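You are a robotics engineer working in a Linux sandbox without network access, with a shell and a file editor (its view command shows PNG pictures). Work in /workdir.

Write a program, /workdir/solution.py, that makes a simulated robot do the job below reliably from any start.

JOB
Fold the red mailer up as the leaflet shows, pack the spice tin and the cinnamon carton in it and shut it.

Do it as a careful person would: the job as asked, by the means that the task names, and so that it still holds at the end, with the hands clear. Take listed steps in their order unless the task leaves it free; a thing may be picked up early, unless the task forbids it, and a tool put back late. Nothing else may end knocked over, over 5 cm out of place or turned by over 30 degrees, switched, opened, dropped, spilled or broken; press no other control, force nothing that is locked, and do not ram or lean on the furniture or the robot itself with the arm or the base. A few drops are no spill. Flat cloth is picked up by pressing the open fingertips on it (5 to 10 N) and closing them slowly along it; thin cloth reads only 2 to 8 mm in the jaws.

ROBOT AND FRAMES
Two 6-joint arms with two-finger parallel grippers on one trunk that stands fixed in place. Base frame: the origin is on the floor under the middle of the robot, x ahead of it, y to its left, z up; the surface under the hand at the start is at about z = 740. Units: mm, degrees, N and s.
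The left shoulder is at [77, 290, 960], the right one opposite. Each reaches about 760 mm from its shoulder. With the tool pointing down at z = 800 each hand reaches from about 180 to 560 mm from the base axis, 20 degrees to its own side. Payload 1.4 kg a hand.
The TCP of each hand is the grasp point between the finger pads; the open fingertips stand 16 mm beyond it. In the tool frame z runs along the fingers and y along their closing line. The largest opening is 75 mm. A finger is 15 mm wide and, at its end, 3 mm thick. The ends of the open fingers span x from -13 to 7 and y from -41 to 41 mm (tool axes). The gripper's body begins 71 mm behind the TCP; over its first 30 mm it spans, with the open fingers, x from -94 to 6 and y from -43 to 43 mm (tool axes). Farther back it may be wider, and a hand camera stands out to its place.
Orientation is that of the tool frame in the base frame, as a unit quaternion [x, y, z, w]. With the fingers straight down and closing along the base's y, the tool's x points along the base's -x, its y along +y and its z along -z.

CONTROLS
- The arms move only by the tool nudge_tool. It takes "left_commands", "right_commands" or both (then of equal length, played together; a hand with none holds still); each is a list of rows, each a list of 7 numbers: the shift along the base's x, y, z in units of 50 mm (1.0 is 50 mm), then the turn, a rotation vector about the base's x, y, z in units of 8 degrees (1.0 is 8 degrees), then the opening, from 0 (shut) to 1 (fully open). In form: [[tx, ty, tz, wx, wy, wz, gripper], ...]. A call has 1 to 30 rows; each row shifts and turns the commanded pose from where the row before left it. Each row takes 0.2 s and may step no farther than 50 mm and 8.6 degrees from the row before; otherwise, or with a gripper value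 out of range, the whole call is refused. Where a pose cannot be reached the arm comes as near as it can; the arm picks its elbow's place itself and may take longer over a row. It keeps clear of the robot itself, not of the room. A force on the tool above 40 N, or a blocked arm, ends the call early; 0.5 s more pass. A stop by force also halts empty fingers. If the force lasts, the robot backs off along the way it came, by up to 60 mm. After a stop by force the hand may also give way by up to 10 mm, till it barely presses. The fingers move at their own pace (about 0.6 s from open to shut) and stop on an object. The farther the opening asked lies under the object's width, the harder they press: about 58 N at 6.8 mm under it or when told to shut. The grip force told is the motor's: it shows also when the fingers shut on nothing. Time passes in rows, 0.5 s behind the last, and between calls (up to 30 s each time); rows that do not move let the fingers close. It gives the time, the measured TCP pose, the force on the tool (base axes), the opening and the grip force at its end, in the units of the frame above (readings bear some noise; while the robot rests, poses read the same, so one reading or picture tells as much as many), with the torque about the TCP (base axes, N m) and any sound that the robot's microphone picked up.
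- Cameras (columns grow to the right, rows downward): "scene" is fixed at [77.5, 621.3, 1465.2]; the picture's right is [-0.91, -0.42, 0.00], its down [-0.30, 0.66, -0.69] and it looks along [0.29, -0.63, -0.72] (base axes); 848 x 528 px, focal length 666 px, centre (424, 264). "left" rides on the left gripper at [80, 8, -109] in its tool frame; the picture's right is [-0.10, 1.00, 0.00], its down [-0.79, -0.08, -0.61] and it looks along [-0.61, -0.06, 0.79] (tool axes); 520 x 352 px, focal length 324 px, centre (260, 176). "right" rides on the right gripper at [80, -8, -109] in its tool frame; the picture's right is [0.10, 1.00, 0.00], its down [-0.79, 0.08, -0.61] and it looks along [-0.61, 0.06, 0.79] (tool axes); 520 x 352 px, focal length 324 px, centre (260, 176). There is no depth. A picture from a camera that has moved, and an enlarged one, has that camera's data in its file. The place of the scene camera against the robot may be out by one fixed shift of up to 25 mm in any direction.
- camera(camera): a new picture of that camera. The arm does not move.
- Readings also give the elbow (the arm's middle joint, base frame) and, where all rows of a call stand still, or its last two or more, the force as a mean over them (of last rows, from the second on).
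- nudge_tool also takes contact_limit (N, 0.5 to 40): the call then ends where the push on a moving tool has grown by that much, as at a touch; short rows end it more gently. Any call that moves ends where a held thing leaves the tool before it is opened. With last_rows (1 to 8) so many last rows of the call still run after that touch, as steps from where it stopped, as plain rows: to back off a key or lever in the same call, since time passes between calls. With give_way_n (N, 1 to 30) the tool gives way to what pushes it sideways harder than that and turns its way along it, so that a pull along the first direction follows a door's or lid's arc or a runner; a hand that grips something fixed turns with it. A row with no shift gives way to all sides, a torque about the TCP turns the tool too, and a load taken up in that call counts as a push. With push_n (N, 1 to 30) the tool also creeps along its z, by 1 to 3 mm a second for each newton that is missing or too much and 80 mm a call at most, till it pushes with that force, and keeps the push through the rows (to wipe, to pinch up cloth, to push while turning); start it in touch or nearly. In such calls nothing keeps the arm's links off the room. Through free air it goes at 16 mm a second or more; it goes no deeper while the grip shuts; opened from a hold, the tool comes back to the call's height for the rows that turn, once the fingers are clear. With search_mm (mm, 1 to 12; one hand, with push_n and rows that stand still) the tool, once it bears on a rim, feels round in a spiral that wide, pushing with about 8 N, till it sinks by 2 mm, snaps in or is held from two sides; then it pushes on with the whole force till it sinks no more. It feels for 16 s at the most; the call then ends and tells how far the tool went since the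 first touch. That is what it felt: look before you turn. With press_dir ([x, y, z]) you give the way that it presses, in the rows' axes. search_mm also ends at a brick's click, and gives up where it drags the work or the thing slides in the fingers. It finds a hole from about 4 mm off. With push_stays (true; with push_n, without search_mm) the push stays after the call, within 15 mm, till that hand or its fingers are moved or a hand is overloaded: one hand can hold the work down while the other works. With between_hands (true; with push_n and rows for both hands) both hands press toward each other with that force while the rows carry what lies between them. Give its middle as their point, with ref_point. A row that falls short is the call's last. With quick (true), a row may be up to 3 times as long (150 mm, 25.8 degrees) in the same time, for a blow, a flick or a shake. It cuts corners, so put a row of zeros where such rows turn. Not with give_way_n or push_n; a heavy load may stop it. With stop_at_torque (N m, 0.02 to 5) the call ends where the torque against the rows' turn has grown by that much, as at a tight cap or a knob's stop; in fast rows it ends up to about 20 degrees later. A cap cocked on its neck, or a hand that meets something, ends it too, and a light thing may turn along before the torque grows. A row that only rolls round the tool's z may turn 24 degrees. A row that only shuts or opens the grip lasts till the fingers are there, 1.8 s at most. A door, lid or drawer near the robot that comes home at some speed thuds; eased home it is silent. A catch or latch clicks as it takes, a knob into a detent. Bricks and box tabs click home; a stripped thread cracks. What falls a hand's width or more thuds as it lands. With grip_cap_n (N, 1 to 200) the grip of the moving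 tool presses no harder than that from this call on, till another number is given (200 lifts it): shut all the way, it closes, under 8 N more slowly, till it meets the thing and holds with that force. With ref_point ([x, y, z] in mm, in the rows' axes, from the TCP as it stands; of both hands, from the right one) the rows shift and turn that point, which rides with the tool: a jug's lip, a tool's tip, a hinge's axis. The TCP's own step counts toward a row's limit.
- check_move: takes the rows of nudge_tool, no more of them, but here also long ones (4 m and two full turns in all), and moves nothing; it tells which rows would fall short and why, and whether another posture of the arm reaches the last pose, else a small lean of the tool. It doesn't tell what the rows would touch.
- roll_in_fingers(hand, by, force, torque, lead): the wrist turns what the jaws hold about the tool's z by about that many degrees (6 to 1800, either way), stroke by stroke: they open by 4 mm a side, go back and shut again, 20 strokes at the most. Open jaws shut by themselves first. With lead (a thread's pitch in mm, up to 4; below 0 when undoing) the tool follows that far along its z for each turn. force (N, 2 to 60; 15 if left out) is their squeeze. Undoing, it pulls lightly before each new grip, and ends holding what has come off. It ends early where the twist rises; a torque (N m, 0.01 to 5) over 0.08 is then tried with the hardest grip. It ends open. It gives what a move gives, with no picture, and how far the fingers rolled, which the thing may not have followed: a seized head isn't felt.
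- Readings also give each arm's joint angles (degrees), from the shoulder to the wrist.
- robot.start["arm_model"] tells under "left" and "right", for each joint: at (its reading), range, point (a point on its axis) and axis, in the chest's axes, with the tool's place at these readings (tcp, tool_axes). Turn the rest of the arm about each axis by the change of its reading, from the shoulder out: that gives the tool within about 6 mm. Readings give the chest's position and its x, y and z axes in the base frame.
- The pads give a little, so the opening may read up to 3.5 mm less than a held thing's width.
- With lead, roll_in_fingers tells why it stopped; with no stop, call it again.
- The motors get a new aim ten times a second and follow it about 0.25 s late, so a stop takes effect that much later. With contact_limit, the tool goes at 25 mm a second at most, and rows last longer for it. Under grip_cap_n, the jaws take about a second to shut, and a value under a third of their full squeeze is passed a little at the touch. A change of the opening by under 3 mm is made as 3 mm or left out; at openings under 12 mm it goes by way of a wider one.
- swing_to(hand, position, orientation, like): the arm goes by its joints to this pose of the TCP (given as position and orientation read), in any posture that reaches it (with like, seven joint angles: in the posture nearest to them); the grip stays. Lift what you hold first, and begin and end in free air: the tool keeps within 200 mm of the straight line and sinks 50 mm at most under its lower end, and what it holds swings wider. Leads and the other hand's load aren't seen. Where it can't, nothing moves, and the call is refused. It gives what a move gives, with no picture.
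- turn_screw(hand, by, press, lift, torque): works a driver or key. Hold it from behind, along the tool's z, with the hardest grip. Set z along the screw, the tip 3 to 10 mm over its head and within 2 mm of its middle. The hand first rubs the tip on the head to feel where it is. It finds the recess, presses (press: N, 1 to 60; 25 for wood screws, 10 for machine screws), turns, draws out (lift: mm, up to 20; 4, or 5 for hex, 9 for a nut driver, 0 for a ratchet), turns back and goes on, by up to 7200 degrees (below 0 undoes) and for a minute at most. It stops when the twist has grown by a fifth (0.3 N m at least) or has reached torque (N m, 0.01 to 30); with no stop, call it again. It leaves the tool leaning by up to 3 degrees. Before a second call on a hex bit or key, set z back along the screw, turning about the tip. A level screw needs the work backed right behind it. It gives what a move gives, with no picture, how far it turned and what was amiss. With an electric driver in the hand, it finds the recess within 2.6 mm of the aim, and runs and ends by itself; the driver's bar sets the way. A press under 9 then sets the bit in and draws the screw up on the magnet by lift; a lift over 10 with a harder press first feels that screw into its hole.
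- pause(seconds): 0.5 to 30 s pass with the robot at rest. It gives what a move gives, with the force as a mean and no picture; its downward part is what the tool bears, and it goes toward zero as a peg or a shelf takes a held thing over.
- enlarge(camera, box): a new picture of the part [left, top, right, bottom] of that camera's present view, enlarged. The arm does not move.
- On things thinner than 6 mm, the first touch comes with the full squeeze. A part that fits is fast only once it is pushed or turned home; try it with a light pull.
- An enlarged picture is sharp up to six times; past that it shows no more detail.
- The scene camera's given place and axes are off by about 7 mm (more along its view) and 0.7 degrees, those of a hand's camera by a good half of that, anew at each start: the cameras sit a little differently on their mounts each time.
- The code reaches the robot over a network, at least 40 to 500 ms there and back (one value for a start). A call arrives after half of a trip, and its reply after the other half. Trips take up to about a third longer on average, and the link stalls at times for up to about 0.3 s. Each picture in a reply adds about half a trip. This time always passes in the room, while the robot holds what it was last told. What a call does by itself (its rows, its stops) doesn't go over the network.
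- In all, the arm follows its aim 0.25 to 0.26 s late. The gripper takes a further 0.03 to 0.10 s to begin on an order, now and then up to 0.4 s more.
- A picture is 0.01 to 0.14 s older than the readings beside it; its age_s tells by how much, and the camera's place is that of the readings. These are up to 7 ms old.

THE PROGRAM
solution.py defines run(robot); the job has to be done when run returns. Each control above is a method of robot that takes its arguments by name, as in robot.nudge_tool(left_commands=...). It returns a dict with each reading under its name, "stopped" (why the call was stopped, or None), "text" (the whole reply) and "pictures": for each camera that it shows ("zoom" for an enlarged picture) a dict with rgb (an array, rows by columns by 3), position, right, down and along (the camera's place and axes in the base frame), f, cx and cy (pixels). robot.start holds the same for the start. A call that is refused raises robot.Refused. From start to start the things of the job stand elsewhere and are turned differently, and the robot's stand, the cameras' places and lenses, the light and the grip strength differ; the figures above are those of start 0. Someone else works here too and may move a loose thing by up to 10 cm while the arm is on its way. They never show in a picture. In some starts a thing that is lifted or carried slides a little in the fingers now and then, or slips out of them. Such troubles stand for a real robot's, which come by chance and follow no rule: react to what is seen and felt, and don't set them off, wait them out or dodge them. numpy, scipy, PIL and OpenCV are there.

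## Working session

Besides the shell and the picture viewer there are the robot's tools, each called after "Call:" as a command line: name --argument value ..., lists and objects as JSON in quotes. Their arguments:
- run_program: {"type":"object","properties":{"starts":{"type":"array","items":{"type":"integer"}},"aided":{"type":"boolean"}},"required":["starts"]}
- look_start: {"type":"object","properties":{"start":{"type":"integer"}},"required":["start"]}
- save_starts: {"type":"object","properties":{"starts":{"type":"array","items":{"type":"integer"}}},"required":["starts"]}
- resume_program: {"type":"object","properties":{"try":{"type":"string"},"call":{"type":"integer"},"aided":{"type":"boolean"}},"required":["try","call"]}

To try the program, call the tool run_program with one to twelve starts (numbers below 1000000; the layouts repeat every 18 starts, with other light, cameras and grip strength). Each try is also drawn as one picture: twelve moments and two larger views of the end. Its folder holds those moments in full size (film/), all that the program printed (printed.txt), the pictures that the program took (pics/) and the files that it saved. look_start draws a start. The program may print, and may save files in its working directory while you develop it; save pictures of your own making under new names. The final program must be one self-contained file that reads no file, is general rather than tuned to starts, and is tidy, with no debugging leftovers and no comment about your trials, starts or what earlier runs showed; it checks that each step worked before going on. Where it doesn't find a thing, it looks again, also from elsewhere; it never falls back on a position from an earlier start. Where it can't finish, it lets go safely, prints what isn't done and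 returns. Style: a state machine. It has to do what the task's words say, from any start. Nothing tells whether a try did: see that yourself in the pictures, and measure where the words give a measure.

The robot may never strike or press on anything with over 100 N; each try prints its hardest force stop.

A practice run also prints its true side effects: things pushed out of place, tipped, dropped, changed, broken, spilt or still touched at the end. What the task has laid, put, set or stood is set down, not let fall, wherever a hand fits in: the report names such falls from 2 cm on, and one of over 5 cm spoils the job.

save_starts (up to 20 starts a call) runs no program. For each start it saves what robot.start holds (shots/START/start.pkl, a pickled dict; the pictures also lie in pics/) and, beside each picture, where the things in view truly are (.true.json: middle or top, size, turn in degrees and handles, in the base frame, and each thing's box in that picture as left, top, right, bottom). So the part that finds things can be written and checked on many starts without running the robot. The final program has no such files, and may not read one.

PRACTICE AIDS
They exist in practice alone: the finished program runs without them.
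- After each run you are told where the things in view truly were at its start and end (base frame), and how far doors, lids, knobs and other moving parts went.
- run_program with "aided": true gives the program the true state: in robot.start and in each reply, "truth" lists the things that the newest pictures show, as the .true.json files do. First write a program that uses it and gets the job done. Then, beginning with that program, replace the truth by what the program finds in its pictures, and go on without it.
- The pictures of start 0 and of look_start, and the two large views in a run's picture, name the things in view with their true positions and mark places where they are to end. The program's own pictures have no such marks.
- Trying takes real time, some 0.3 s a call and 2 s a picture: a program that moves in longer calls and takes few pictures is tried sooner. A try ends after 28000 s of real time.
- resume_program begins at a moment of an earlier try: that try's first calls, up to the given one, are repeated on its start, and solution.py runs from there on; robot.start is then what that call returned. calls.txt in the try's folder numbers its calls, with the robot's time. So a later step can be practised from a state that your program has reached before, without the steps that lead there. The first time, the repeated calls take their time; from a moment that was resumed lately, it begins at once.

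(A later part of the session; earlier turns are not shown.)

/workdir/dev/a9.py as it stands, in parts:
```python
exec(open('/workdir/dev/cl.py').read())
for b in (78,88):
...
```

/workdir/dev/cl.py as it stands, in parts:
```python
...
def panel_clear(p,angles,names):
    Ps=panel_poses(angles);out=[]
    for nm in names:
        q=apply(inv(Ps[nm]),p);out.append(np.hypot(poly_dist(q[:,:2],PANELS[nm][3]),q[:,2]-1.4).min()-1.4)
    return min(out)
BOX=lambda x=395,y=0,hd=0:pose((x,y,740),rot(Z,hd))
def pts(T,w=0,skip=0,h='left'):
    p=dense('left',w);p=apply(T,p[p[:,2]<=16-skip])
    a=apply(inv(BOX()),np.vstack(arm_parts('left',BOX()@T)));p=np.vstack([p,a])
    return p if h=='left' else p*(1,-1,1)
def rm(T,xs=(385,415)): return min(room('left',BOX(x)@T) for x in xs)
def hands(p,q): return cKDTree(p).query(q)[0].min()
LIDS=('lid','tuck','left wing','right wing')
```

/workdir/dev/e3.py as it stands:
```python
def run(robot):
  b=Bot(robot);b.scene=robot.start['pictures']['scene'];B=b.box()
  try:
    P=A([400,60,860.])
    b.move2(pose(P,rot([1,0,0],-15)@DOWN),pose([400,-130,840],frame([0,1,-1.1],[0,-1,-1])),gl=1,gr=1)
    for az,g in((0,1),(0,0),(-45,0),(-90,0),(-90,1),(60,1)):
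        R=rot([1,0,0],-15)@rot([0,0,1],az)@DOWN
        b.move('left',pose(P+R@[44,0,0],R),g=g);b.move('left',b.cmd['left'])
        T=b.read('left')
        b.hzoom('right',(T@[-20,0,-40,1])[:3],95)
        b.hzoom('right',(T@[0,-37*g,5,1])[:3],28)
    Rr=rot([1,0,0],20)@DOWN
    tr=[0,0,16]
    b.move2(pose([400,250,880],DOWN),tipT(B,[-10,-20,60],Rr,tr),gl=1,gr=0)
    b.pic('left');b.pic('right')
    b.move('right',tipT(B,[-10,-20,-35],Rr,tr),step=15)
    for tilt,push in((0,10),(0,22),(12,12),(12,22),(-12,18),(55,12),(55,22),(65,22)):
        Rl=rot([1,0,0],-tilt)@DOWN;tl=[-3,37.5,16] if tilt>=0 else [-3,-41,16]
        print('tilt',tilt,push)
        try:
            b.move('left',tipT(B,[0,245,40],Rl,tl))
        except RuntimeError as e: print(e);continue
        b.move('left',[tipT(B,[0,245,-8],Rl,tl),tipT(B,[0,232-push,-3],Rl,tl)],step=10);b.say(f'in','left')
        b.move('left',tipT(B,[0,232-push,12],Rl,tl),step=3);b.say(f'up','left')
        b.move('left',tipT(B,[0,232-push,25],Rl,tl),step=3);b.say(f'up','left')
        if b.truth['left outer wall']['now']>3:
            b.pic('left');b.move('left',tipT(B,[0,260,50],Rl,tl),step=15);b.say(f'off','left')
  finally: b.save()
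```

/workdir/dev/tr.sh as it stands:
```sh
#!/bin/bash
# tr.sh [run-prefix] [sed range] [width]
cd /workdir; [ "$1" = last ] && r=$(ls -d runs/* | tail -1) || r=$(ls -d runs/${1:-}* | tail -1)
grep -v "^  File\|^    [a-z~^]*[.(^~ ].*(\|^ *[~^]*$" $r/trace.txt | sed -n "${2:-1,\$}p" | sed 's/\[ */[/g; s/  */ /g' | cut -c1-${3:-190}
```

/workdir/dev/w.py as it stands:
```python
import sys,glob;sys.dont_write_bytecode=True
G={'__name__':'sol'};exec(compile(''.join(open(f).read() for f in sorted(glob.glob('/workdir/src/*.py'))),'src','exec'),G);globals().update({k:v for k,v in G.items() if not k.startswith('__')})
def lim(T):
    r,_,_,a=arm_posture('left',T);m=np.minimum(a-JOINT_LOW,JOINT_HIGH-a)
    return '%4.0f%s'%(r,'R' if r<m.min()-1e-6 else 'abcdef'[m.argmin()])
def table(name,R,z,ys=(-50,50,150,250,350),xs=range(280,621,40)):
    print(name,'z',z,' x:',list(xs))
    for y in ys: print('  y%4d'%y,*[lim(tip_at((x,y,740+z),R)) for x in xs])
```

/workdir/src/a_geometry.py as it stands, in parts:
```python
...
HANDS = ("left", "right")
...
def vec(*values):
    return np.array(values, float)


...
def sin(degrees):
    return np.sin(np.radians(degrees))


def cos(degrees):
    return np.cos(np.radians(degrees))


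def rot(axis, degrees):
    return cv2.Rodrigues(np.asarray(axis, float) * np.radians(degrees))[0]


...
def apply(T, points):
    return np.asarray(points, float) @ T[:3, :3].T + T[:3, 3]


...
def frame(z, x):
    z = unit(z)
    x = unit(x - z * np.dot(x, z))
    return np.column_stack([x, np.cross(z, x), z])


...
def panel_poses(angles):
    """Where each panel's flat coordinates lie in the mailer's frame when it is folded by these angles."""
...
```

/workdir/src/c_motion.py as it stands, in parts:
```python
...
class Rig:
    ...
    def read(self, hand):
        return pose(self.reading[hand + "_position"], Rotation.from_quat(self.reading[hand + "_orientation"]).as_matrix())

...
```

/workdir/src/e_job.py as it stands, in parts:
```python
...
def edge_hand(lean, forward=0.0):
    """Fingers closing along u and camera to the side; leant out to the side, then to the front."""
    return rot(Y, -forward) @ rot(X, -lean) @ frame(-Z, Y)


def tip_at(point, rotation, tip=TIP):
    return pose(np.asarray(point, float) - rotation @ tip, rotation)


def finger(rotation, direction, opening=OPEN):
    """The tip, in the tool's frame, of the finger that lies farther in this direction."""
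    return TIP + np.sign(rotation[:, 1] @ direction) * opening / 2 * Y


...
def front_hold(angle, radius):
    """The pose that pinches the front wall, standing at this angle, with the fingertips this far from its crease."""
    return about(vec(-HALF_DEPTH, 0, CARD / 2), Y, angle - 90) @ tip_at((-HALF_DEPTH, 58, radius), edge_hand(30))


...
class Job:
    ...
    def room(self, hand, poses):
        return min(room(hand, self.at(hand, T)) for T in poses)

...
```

```bash
cd /workdir; dev/tr.sh last '1,$' 190 | grep -v "camera\|prise" | sed 's/F\[[^]]*\]//g;s/ [0-9.]* \([a-z_]*\) / \1 /' | grep "=\|---\|<\|Snag"
```

```text
--- left_wall @94
 95 left_wall r:[-61 -59 24] lag[1 1 2]  w2 [388 12 741 1 t0] BW=65 carton[460 -387 750 -71 0] FW=86 LBE=85 LFE=94 LLW=3 RBE=89 RFE=91 tin[394 370 750 -121 0]
 96 prop_back l:[70 83 31] lag[9 2 3]  w0 [387 12 741 1 t0] BW=88
 98 roll_wall l:[-26 244 14] lag[4 0 -2]  w0 r:[-60 -62 33] lag[-1 -1 0]  w2 [387 11 758 1 t10] ROW=10
 99 roll_wall l:[-25 205 12] lag[3 -2 0]  w0 [388 10 758 1 t10] LOW=2
100 roll_wall r:[-60 -60 24] lag[-1 2 2]  w2 [389 10 741 1 t0] LIW=7 LOW=16 LWT=8 ROW=1
101 roll_wall l:[-26 110 86] lag[4 4 -3]  w58 [389 10 741 1 t0] BW=87 LBE=90 LOW=90
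102 roll_wall l:[-25 85 74] lag[3 -2 2]  w58 [389 10 741 1 t0] LBE=93 LIW=13 LWT=34
103 roll_wall l:[-25 79 49] lag[3 -4 6]  w58 [389 10 741 1 t0] LIW=11 LWT=85
104 roll_wall l:[-24 80 38] lag[2 -2 2]  w46 [389 10 741 1 t0] LBE=90 LIW=25 LWT=98
105 roll_wall l:[-24 87 29] lag[2 -2 -1]  w27 [389 10 741 1 t0] LFE=91 LIW=56
106 roll_wall l:[-23 96 30] lag[1 -2 -5]  w10 [389 10 742 1 t0] LFE=90 LIW=109 LWT=70
107 roll_wall l:[-24 96 28] lag[2 0 -2]  w9 [389 10 741 1 t0] LWT=72
108 roll_wall l:[-24 96 28] lag[2 1 -1]  w11 <heard:click, click> [390 10 741 1 t0] LIW=101 LWT=80
109 roll_wall l:[-24 98 28] lag[2 0 0]  w15 [390 10 741 1 t0] LIW=91 LWT=89
111 roll_wall l:[-23 95 110] lag[1 1 0]  w36 [390 10 742 1 t0] LIW=97 LWT=83
--- right_wall @111
115 roll_wall r:[-23 -202 11] lag[1 -1 1]  w0 [389 12 759 1 t10] ROW=2
116 roll_wall l:[-61 58 25] lag[1 0 1]  w2 [390 11 742 1 t1] RIW=8 ROW=15 RWT=8
117 roll_wall r:[-23 -112 85] lag[1 -1 -2]  w58 [391 12 742 2 t1] RIW=6 ROW=90
118 roll_wall r:[-23 -85 71] lag[1 1 5]  w58 [391 12 742 2 t1] RIW=13 RWT=39
119 roll_wall r:[-23 -80 48] lag[1 5 7]  w58 [391 12 742 2 t0] RIW=11 RWT=89
120 roll_wall r:[-22 -80 37] lag[0 2 3]  w46 [391 12 742 2 t0] RIW=26 RWT=99
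121 roll_wall r:[-21 -88 29] lag[-1 3 0]  w22 [391 12 742 2 t0] RFE=90 RIW=63 RWT=98
122 roll_wall r:[-21 -96 29] lag[-1 2 -4]  w10 [391 11 742 2 t1] RIW=109 RWT=70
123 roll_wall r:[-22 -96 26] lag[0 1 0]  w9 [391 11 741 1 t0] RIW=105 RWT=75
124 roll_wall r:[-22 -96 26] lag[0 -1 0]  w10 <heard:click, click> [391 11 741 1 t0] RIW=99 RWT=81
125 roll_wall r:[-22 -97 26] lag[0 -1 2]  w15 [391 11 741 1 t0] RIW=91 RWT=90
127 roll_wall r:[-20 -94 108] lag[-2 -2 2]  w36 [391 12 744 1 t3] FW=89 RIW=98 RWT=82
 fit 0.85/98 [391.8 5.3 1.5] f=90 b=89 lfe=90 lbe=90 lw=3 lo=90 lt=90 li=90 rfe=90 rbe=90 ro=90 rt=90 ri=90
 fit 0.97/90 [391.8 4.4 1.4] f=90 b=89 lfe=90 lbe=90 lw=3 lo=90 lt=90 li=90 rfe=90 rbe=90 ro=90 rt=90 ri=90
--- end @131
```

```bash
cd /workdir; ls runs | tail -3; ls runs/047_start0; python3 - <<'E'
import json
t=json.load(open('shots/0/pics/000_scene.true.json'))
for x in t['things']:
    if 'mailer' not in x['name'] or 'inside' in x['name']: print(x)
E
```

```text
045_start5
046_start0
047_start0
calls.txt
film
film.png
fit_131_left.jpg
fit_131_right.jpg
pics
printed.txt
snaps.pkl
solution.py
trace.txt
{'name': 'spice tin', 'centre': [394.0, 370.0, 750.0], 'size': [85.0, 52.0, 20.0], 'yaw': -121.0, 'tilt': 0, 'foot_top_z': [740.0, 760.0], 'box': [217, 419, 304, 496]}
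{'name': 'red mailer inside', 'top': [333.0, -12.0, 743.0], 'size': [152.0, 91.0], 'yaw': -80.0}
{'name': 'cinnamon carton', 'centre': [460.0, -387.0, 750.0], 'size': [110.0, 44.0, 20.0], 'yaw': -71.0, 'tilt': 0, 'foot_top_z': [740.0, 760.0], 'box': [449, 83, 477, 126]}
```

View /workdir/runs/047_start0/film.png

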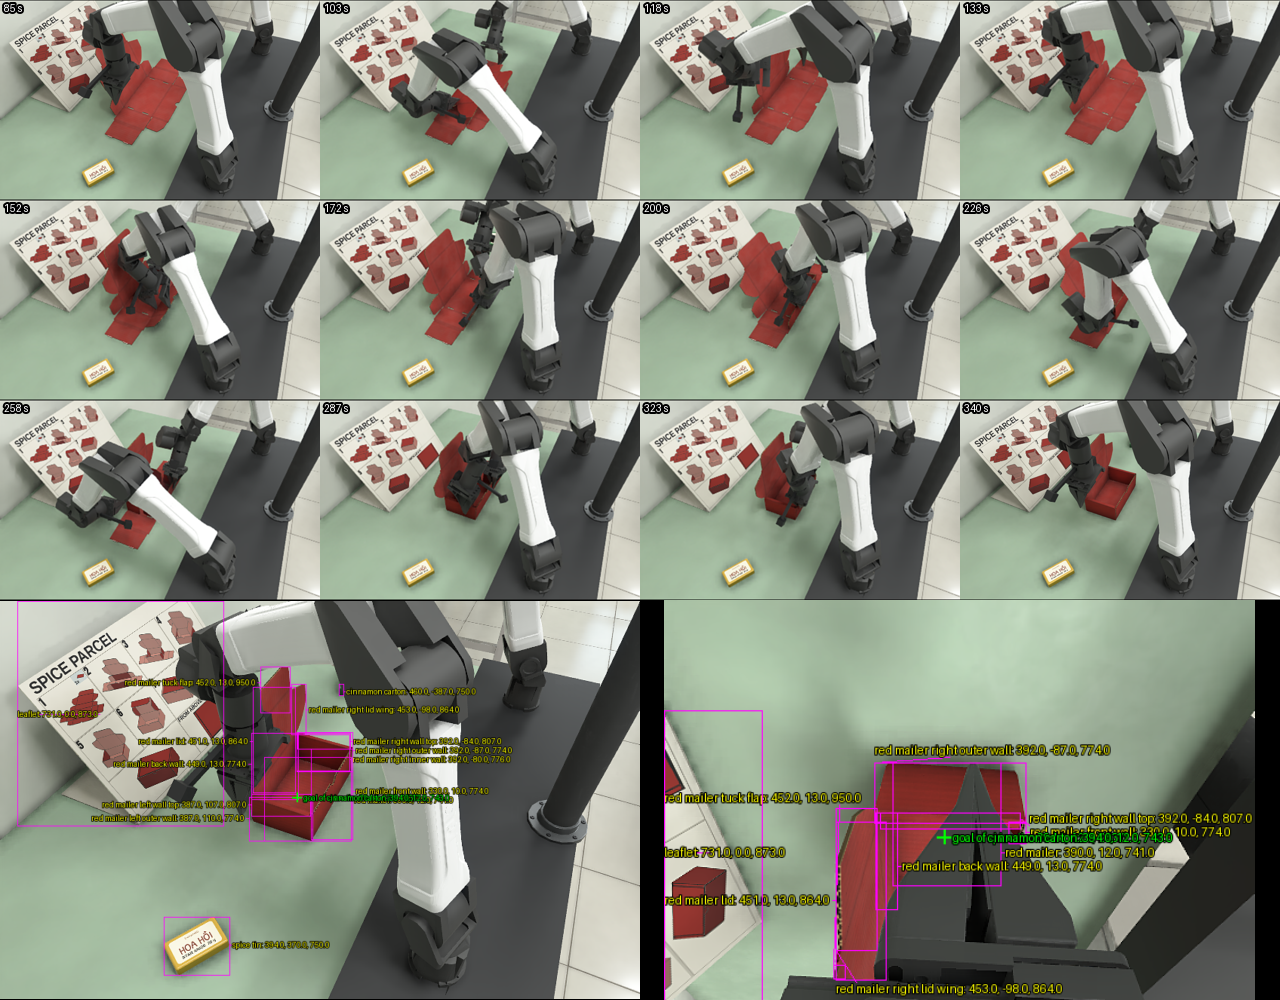

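```bash
cd /workdir; cat > /tmp/c1.py <<'E'
exec(open('/workdir/dev/cl.py').read())
SH={'back':90,'front':90,**{f'{s} {n}':90 for s in HANDS for n in('outer','top','inner')}}
WALLS=['front','back','left outer','left top','right outer']
hold=pts(front_hold(90,34),3,h='right')
print('wing fold')
for lean,flip in((60,0),(70,0),(78,0),(50,1),(65,1)):
    P=[]
    for a in(0,30,60,90,120,145,162):
        u,v=vec(59,87)+42*vec(-sin(a),cos(a))+2*vec(cos(a),sin(a));o=max(66-u,0);R=edge_hand(lean)@rot(Z,180*flip)
        P.append((tip_at((u,v,105),R,finger(R,-X,o)),o))
    print(lean,flip,*[lim(BOX(385)@T) for T,o in P],'tuck',*[np.array([panel_clear(pts(T,o),{**SH,'tuck':t},['tuck']) for T,o in P[4:]]) for t in(0,80)],'z',min(pts(T,o)[:,2].min() for T,o in P).round(),'h',min(hands(pts(T,o),hold) for T,o in P).round())
print('tuck pinch')
for lean in(30,45,60):
  for flip in(0,1):
    A=[dict(lid=l,tuck=t) for l,t in((0,0),(0,40),(-5,80),(-15,110),(-20,130),(-20,145))]
    P=[panel_poses({**SH,**a})['tuck']@tip_at((260,52,1.4),rot(Y,90)@edge_hand(lean)@rot(Z,180*flip)) for a in A]
    print(lean,flip,*['%4.0f'%rm(T,(385,)) for T in P],*[lim(BOX(385)@T) for T in P[-2:]],*[np.array([panel_clear(pts(T,3),{**SH,**a,'left wing':w},['left wing','lid']) for T,a in zip(P,A)][3:]) for w in(0,93)],'h',np.array([hands(pts(T,3),hold) for T in P][2:]))
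print('V')
for lean in(10,25,40):
    out=[]
    for L,T_,fw in((0,75,-15),(15,80,-20),(30,88,-16),(45,105,8),(55,120,25),(68,118,37)):
        R=edge_hand(lean,fw);p=apply(panel_poses({**SH,'lid':L,'tuck':T_})['tuck'],(238.5+35,20,0));out.append(tip_at(p,R,finger(R,-X,50)))
    print(lean,*['%4.0f'%rm(T,(385,)) for T in out],*[lim(BOX(385)@T) for T in out])
import json
for n in range(18):
    tr={t['name']:t for t in json.load(open(f'/workdir/shots/{n}/pics/000_scene.true.json'))['things']};o=f'{n:2d} '
    for k,h in(('spice tin','left'),('cinnamon carton','right')):
        t=tr[k];best={l:max(room(h,tip_at((*t['centre'][:2],749+dz),rot(Z,t['yaw']+f)@rot(Y,-l)@frame(-Z,X))) for f in(0,180) for dz in(50,)) for l in(-15,0,15,30)}
        o+=f"{np.array(t['centre'][:2])} {t['yaw']:5.0f} {np.array(list(best.values()))}  "
    print(o)
E
python3 /tmp/c1.py
```

```text
wing fold
60 0   28e   29e   29e   30e   31e   32e   32e tuck [6. 4. 1.] [ 5. -1. -1.] z 81.0 h 92.0
70 0   18e   18e   19e   20e   21e   22e   22e tuck [18.  7.  6.] [19.  5. -1.] z 55.0 h 95.0
78 0   10e   10e   10e   12e   13e   15e   15e tuck [29. 17. 12.] [29. 17. 11.] z 36.0 h 96.0
50 1   28f   27f   23f   18f   13f   10f    9f tuck [32. 20. 15.] [43. 35. 31.] z 78.0 h 97.0
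65 1   23e   23e   23e   18f   11f    7f    5f tuck [56. 43. 37.] [57. 52. 49.] z 49.0 h 97.0
tuck pinch
30 0   24   51   24  -18  -39  -50  -39d  -50d [16. 11.  7.] [ 0. -1. -1.] h [36. 18. 21. 30.]
30 1    9   10   20  -19  -38  -50  -38d  -50d [14. 10.  6.] [-1. -1. -1.] h [65. 40. 46. 73.]
45 0   37   44   18  -20  -38  -48  -38d  -48d [15. 10.  6.] [-1. -1. -1.] h [64. 48. 48. 54.]
45 1   10   14   18  -12  -29  -42  -29d  -42d [ 9.  1. -1.] [-1. -1. -1.] h [ 94.  80.  83. 103.]
60 0   32   40   14  -17  -32  -42  -32d  -42d [14. 10. -1.] [-1. -1. -1.] h [88. 78. 78. 82.]
60 1    9   14   19   -4  -18  -31  -18d  -31d [ 1. -1. -1.] [-1. -1. -1.] h [ 94. 106. 113. 114.]
V
10  -22  -20    2   41   58   44  -22R  -20d    2d   41d   64d   53c
25   -9    1   19   56   52   39   -9d    1d   19d   56d   52c   39c
40   13   21   36   57   41   29   13R   21d   36d   57c   41c   29c
 0 [394. 370.]  -121 [57. 43. 27. 10.]  [ 460. -387.]   -71 [47. 34. 19. 13.]  
 1 [483. 158.]   -15 [ 44.  12. -19. -45.]  [ 423. -343.]   -88 [37. 43. 37. 42.]  
 2 [394. 360.]  -165 [47. 41. 20. -3.]  [ 405. -292.]   107 [44. 44. 37. 35.]  
 3 [556. 281.]  -125 [15. -0.  4.  7.]  [ 507. -249.]   164 [ 42.  11. -17. -34.]  
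 4 [591. 270.]   146 [  1. -28. -26. -26.]  [ 561. -371.]   145 [ 14. -15. -30. -30.]  
 5 [349. 380.]   -50 [42. 48. 39. 30.]  [ 338. -305.]  -141 [28. 42. 34. 19.]  
 6 [516. 295.]   108 [32. 21. 21. 26.]  [ 410. -252.]  -167 [54. 40. 17. -9.]  
 7 [447. 278.]    23 [ 56.  35.  12. -21.]  [ 341. -311.]    76 [40. 49. 45. 45.]  
 8 [304. 250.]   -39 [14. 25. 35. 20.]  [ 360. -345.]   -44 [43. 46. 30. 13.]  
 9 [266. 325.]   164 [ 1. 17. 29. 25.]  [ 524. -256.]  -109 [28. 14. 14. 18.]  
10 [295. 206.]   -59 [23. 32. 36. 22.]  [ 358. -394.]   128 [48. 45. 28. 11.]  
11 [597. 328.]   117 [-7. -2.  8. 16.]  [ 456. -301.]    80 [38. 39. 33. 39.]  
12 [533. 431.]  -173 [ 23. -10. -40. -52.]  [ 651. -188.]    -6 [-32. -44. -43. -43.]  
13 [569. 368.]    35 [ 10. -19. -30. -30.]  [ 623. -241.]   -68 [-22. -19. -13. -10.]  
14 [480. 305.]   -11 [ 54.  25.  -7. -31.]  [ 300. -414.]   -62 [29. 37. 35. 19.]  
15 [456. 318.]    62 [48. 36. 22. 15.]  [ 412. -337.]   138 [58. 40. 22.  1.]  
16 [430. 529.]   -48 [36. 32. 30. 36.]  [ 241. -218.]  -167 [ 1. 17. 29. 25.]  
17 [325. 228.]   -57 [36. 46. 35. 20.]  [ 441. -566.]   -82 [32.  9. -6. -4.]  
```

```bash
cd /workdir; ls; wc -l src/*.py dev/*; cat src/a_geometry.py
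```

```text
dev
pics
runs
shots
solution.py
src
start0
    176 src/a_geometry.py
    294 src/b_vision.py
    166 src/c_motion.py
    421 src/e_job.py
     16 dev/a1.py
     24 dev/a2.py
     21 dev/a3.py
     11 dev/a4.py
     18 dev/a5.py
     30 dev/a6.py
     31 dev/a7.py
     45 dev/a8.py
      9 dev/a9.py
     14 dev/build.py
     28 dev/cl.py
     20 dev/e1.py
     19 dev/e2.py
     28 dev/e3.py
     23 dev/e4.py
     19 dev/e5.py
     30 dev/e6.py
     40 dev/geo0.py
     19 dev/hand.py
     91 dev/harness.py
      9 dev/ld.py
    133 dev/lib0.py
     14 dev/mk.py
     18 dev/mk2.sh
     73 dev/mock.py
     19 dev/model.py
     23 dev/mont.py
   4084 dev/pnp.pkl
     57 dev/pnp.py
     16 dev/rect.py
     18 dev/t1.py
      4 dev/tr.sh
      8 dev/w.py
     21 dev/x1.py
     14 dev/x2.py
     26 dev/x3.py
     10 dev/x4.py
      5 dev/x5.py
     20 dev/x6.py
   6165 total
import copy
import re

import cv2
import numpy as np
from scipy.spatial.transform import Rotation

# ---------------------------------------------------------------- geometry (mm, degrees)

X, Y, Z = np.eye(3)
TABLE = 740.0
HANDS = ("left", "right")
SIGN = {"left": 1, "right": -1}
OTHER = {"left": "right", "right": "left"}


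def vec(*values):
    return np.array(values, float)


def unit(v):
    return np.asarray(v, float) / np.linalg.norm(v)


def sin(degrees):
    return np.sin(np.radians(degrees))


def cos(degrees):
    return np.cos(np.radians(degrees))


def rot(axis, degrees):
    return cv2.Rodrigues(np.asarray(axis, float) * np.radians(degrees))[0]


def turn_between(a, b):
    """Rotation vector, in degrees, that turns pose a into pose b."""
    return Rotation.from_matrix(b[:3, :3] @ a[:3, :3].T).as_rotvec(degrees=True)


def pose(position=(0, 0, 0), rotation=np.eye(3)):
    T = np.eye(4)
    T[:3, :3], T[:3, 3] = rotation, position
    return T


def inv(T):
    return pose(-T[:3, 3] @ T[:3, :3], T[:3, :3].T)


def apply(T, points):
    return np.asarray(points, float) @ T[:3, :3].T + T[:3, 3]


def about(point, axis, degrees):
    R = rot(axis, degrees)
    return pose(point - R @ point, R)


def twist(six):
    return pose(six[:3], rot(six[3:], 1.0))


def frame(z, x):
    z = unit(z)
    x = unit(x - z * np.dot(x, z))
    return np.column_stack([x, np.cross(z, x), z])


def blend(a, b, share):
    return pose(a[:3, 3] + share * (b[:3, 3] - a[:3, 3]), rot(turn_between(a, b), share) @ a[:3, :3])


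DOWN = frame(-Z, -X)

# ---------------------------------------------------------------- the arms

JOINT_LOW = vec(-148, -88, 2, -88, 2, -118)
JOINT_HIGH = vec(173, 118, 175, 88, 178, 118)
UPPER_ARM, FOREARM, WRIST_LINK = 264.0, 252.24, 73.9


def arm_posture(hand, T):
    """For a tool pose: the room left to the nearest limit, and a point on and the axis of each joint."""
    mirror = vec(1, SIGN[hand], 1)
    x, z = T[:3, 0] * mirror, T[:3, 2] * mirror
    base = vec(60, 300, 960)
    wrist = T[:3, 3] * mirror - 166.5 * z - 44 * x
    out = unit((wrist - base) * vec(1, 1, 0))
    across = vec(-out[1], out[0], 0)
    link = unit(z - (z @ across) * across)
    normal = np.cross(link, across)
    shoulder, fore_end = base + 20 * out, wrist - WRIST_LINK * link
    r, h = (fore_end - shoulder) @ out, (fore_end - shoulder)[2]
    bend = np.arccos(np.clip((r * r + h * h - UPPER_ARM ** 2 - FOREARM ** 2) / (2 * UPPER_ARM * FOREARM), -1, 1))
    lift = np.arctan2(r, h) - np.arctan2(FOREARM * np.sin(bend), UPPER_ARM + FOREARM * np.cos(bend))
    elbow = shoulder + UPPER_ARM * (np.sin(lift) * out + np.cos(lift) * Z)
    pitch = np.arctan2(link @ out, link[2]) % (2 * np.pi)
    bend += np.radians(13.76)
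    angles = np.degrees([-np.arctan2(out[1], out[0]), lift, bend, pitch - lift - bend,
                         np.arccos(-z @ across), np.arctan2(np.cross(normal, x) @ z, -normal @ x)])
    spare = min((angles - JOINT_LOW).min(), (JOINT_HIGH - angles).min(), (505 - np.hypot(r, h)) / 2)
    points = np.array([base, shoulder, elbow, fore_end, wrist, wrist]) * mirror
    axes = np.array([-Z, across, across, across, normal, -z]) * mirror * SIGN[hand]
    return spare, points, axes, angles


HULL = np.array([(x, side * y, z) for side in (1, -1)
                 for x, y, z in ((110, 20, -103), (110, 20, -131), (-94, 43, -54), (-94, 43, -101),
                                 (6, 43, -71), (-74, 25, -195), (-14, 25, -195))])
TRUNK_FRONT, TRUNK_TOP = 158.0, 884.0


def room(hand, T):
    """How far a tool pose keeps from the arm's limits (degrees) and from the trunk's plate (2 mm to a degree)."""
    hull = apply(T, HULL)
    return min(arm_posture(hand, T)[0], np.maximum(hull[:, 0] - TRUNK_FRONT, hull[:, 2] - TRUNK_TOP).min() / 2)


# ---------------------------------------------------------------- the mailer
# Its frame lies on the table under the middle of the floor: u toward the lid, v to the left.

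CARD = 2.8
HALF_DEPTH, HALF_WIDTH, HEIGHT, LID = 59.0, 98.3, 65.0, 114.5


def mirrored(half):
    return half + [(u, -v) for u, v in half[::-1] if v]


def blank_panels():
    """name: (parent, a point of its crease, its direction away from the crease, its outline), all when flat."""
    panels = {
        "floor": (None, (0, 0), (0, 0), mirrored([(59, 98.3), (-59, 98.3)])),
        "front": ("floor", (-59, 0), (-1, 0), mirrored([(-59, 95.5), (-124, 95.5), (-124, 10), (-117, 7), (-114, 0)])),
        "back": ("floor", (59, 0), (1, 0), mirrored([(124, 95.5), (59, 95.5)])),
        "lid": ("back", (124, 0), (1, 0), mirrored([(238.5, 87.8), (124, 87.8)])),
        "tuck": ("lid", (238.5, 0), (1, 0),
                 mirrored([(296.5, 59), (294.7, 68.2), (289.5, 76), (281.7, 81.2), (272.5, 83), (238.5, 83)])),
    }
    ear = [(121.3, 95), (119.3, 125.5), (106, 150.2), (65.3, 150.2), (62, 146.7), (62, 95)]
    wing = [(231.3, 87), (211.8, 143.3), (174.5, 143.3), (160, 134.5), (148.7, 124.8), (138.5, 114.5),
            (131, 105), (127.5, 96), (127.5, 87)]
    for side, s in SIGN.items():
        for name, parent, v, outline in (
                ("front ear", "front", 95, [(-u, v) for u, v in ear]),
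                ("back ear", "back", 95, ear),
                ("wing", "lid", 87, wing),
                ("outer", "floor", 98.3, [(60.2, 98.3), (60.2, 163.4), (-60.2, 163.4), (-60.2, 98.3)]),
                ("top", side + " outer", 163.4, [(56, 163.4), (56, 170.2), (-56, 170.2), (-56, 163.4)]),
                ("inner", side + " top", 170.2, [(56, 170.2), (52.7, 233.3), (-52.7, 233.3), (-56, 170.2)])):
            panels[f"{side} {name}"] = (parent, (0, s * v), (0, s), [(a, s * b) for a, b in outline])
    return {name: (parent, vec(*crease, CARD / 2), vec(*away, 0), np.array(outline, float))
            for name, (parent, crease, away, outline) in panels.items()}


PANELS = blank_panels()
CREASES = [name for name in PANELS if name != "floor"]
CREASE_AXIS = {name: np.cross(PANELS[name][2], Z) for name in CREASES}


def panel_poses(angles):
    """Where each panel's flat coordinates lie in the mailer's frame when it is folded by these angles."""
    poses = {"floor": np.eye(4)}
    for name in CREASES:
        parent, crease = PANELS[name][:2]
        poses[name] = poses[parent] @ about(crease, CREASE_AXIS[name], angles.get(name, 0.0))
    return poses


def slab(outline, low, high):
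    return np.array([[(u, v, z) for u, v in outline] for z in (low, high)], float)


SLABS = {name: slab(panel[3], 0, CARD) for name, panel in PANELS.items()}
```

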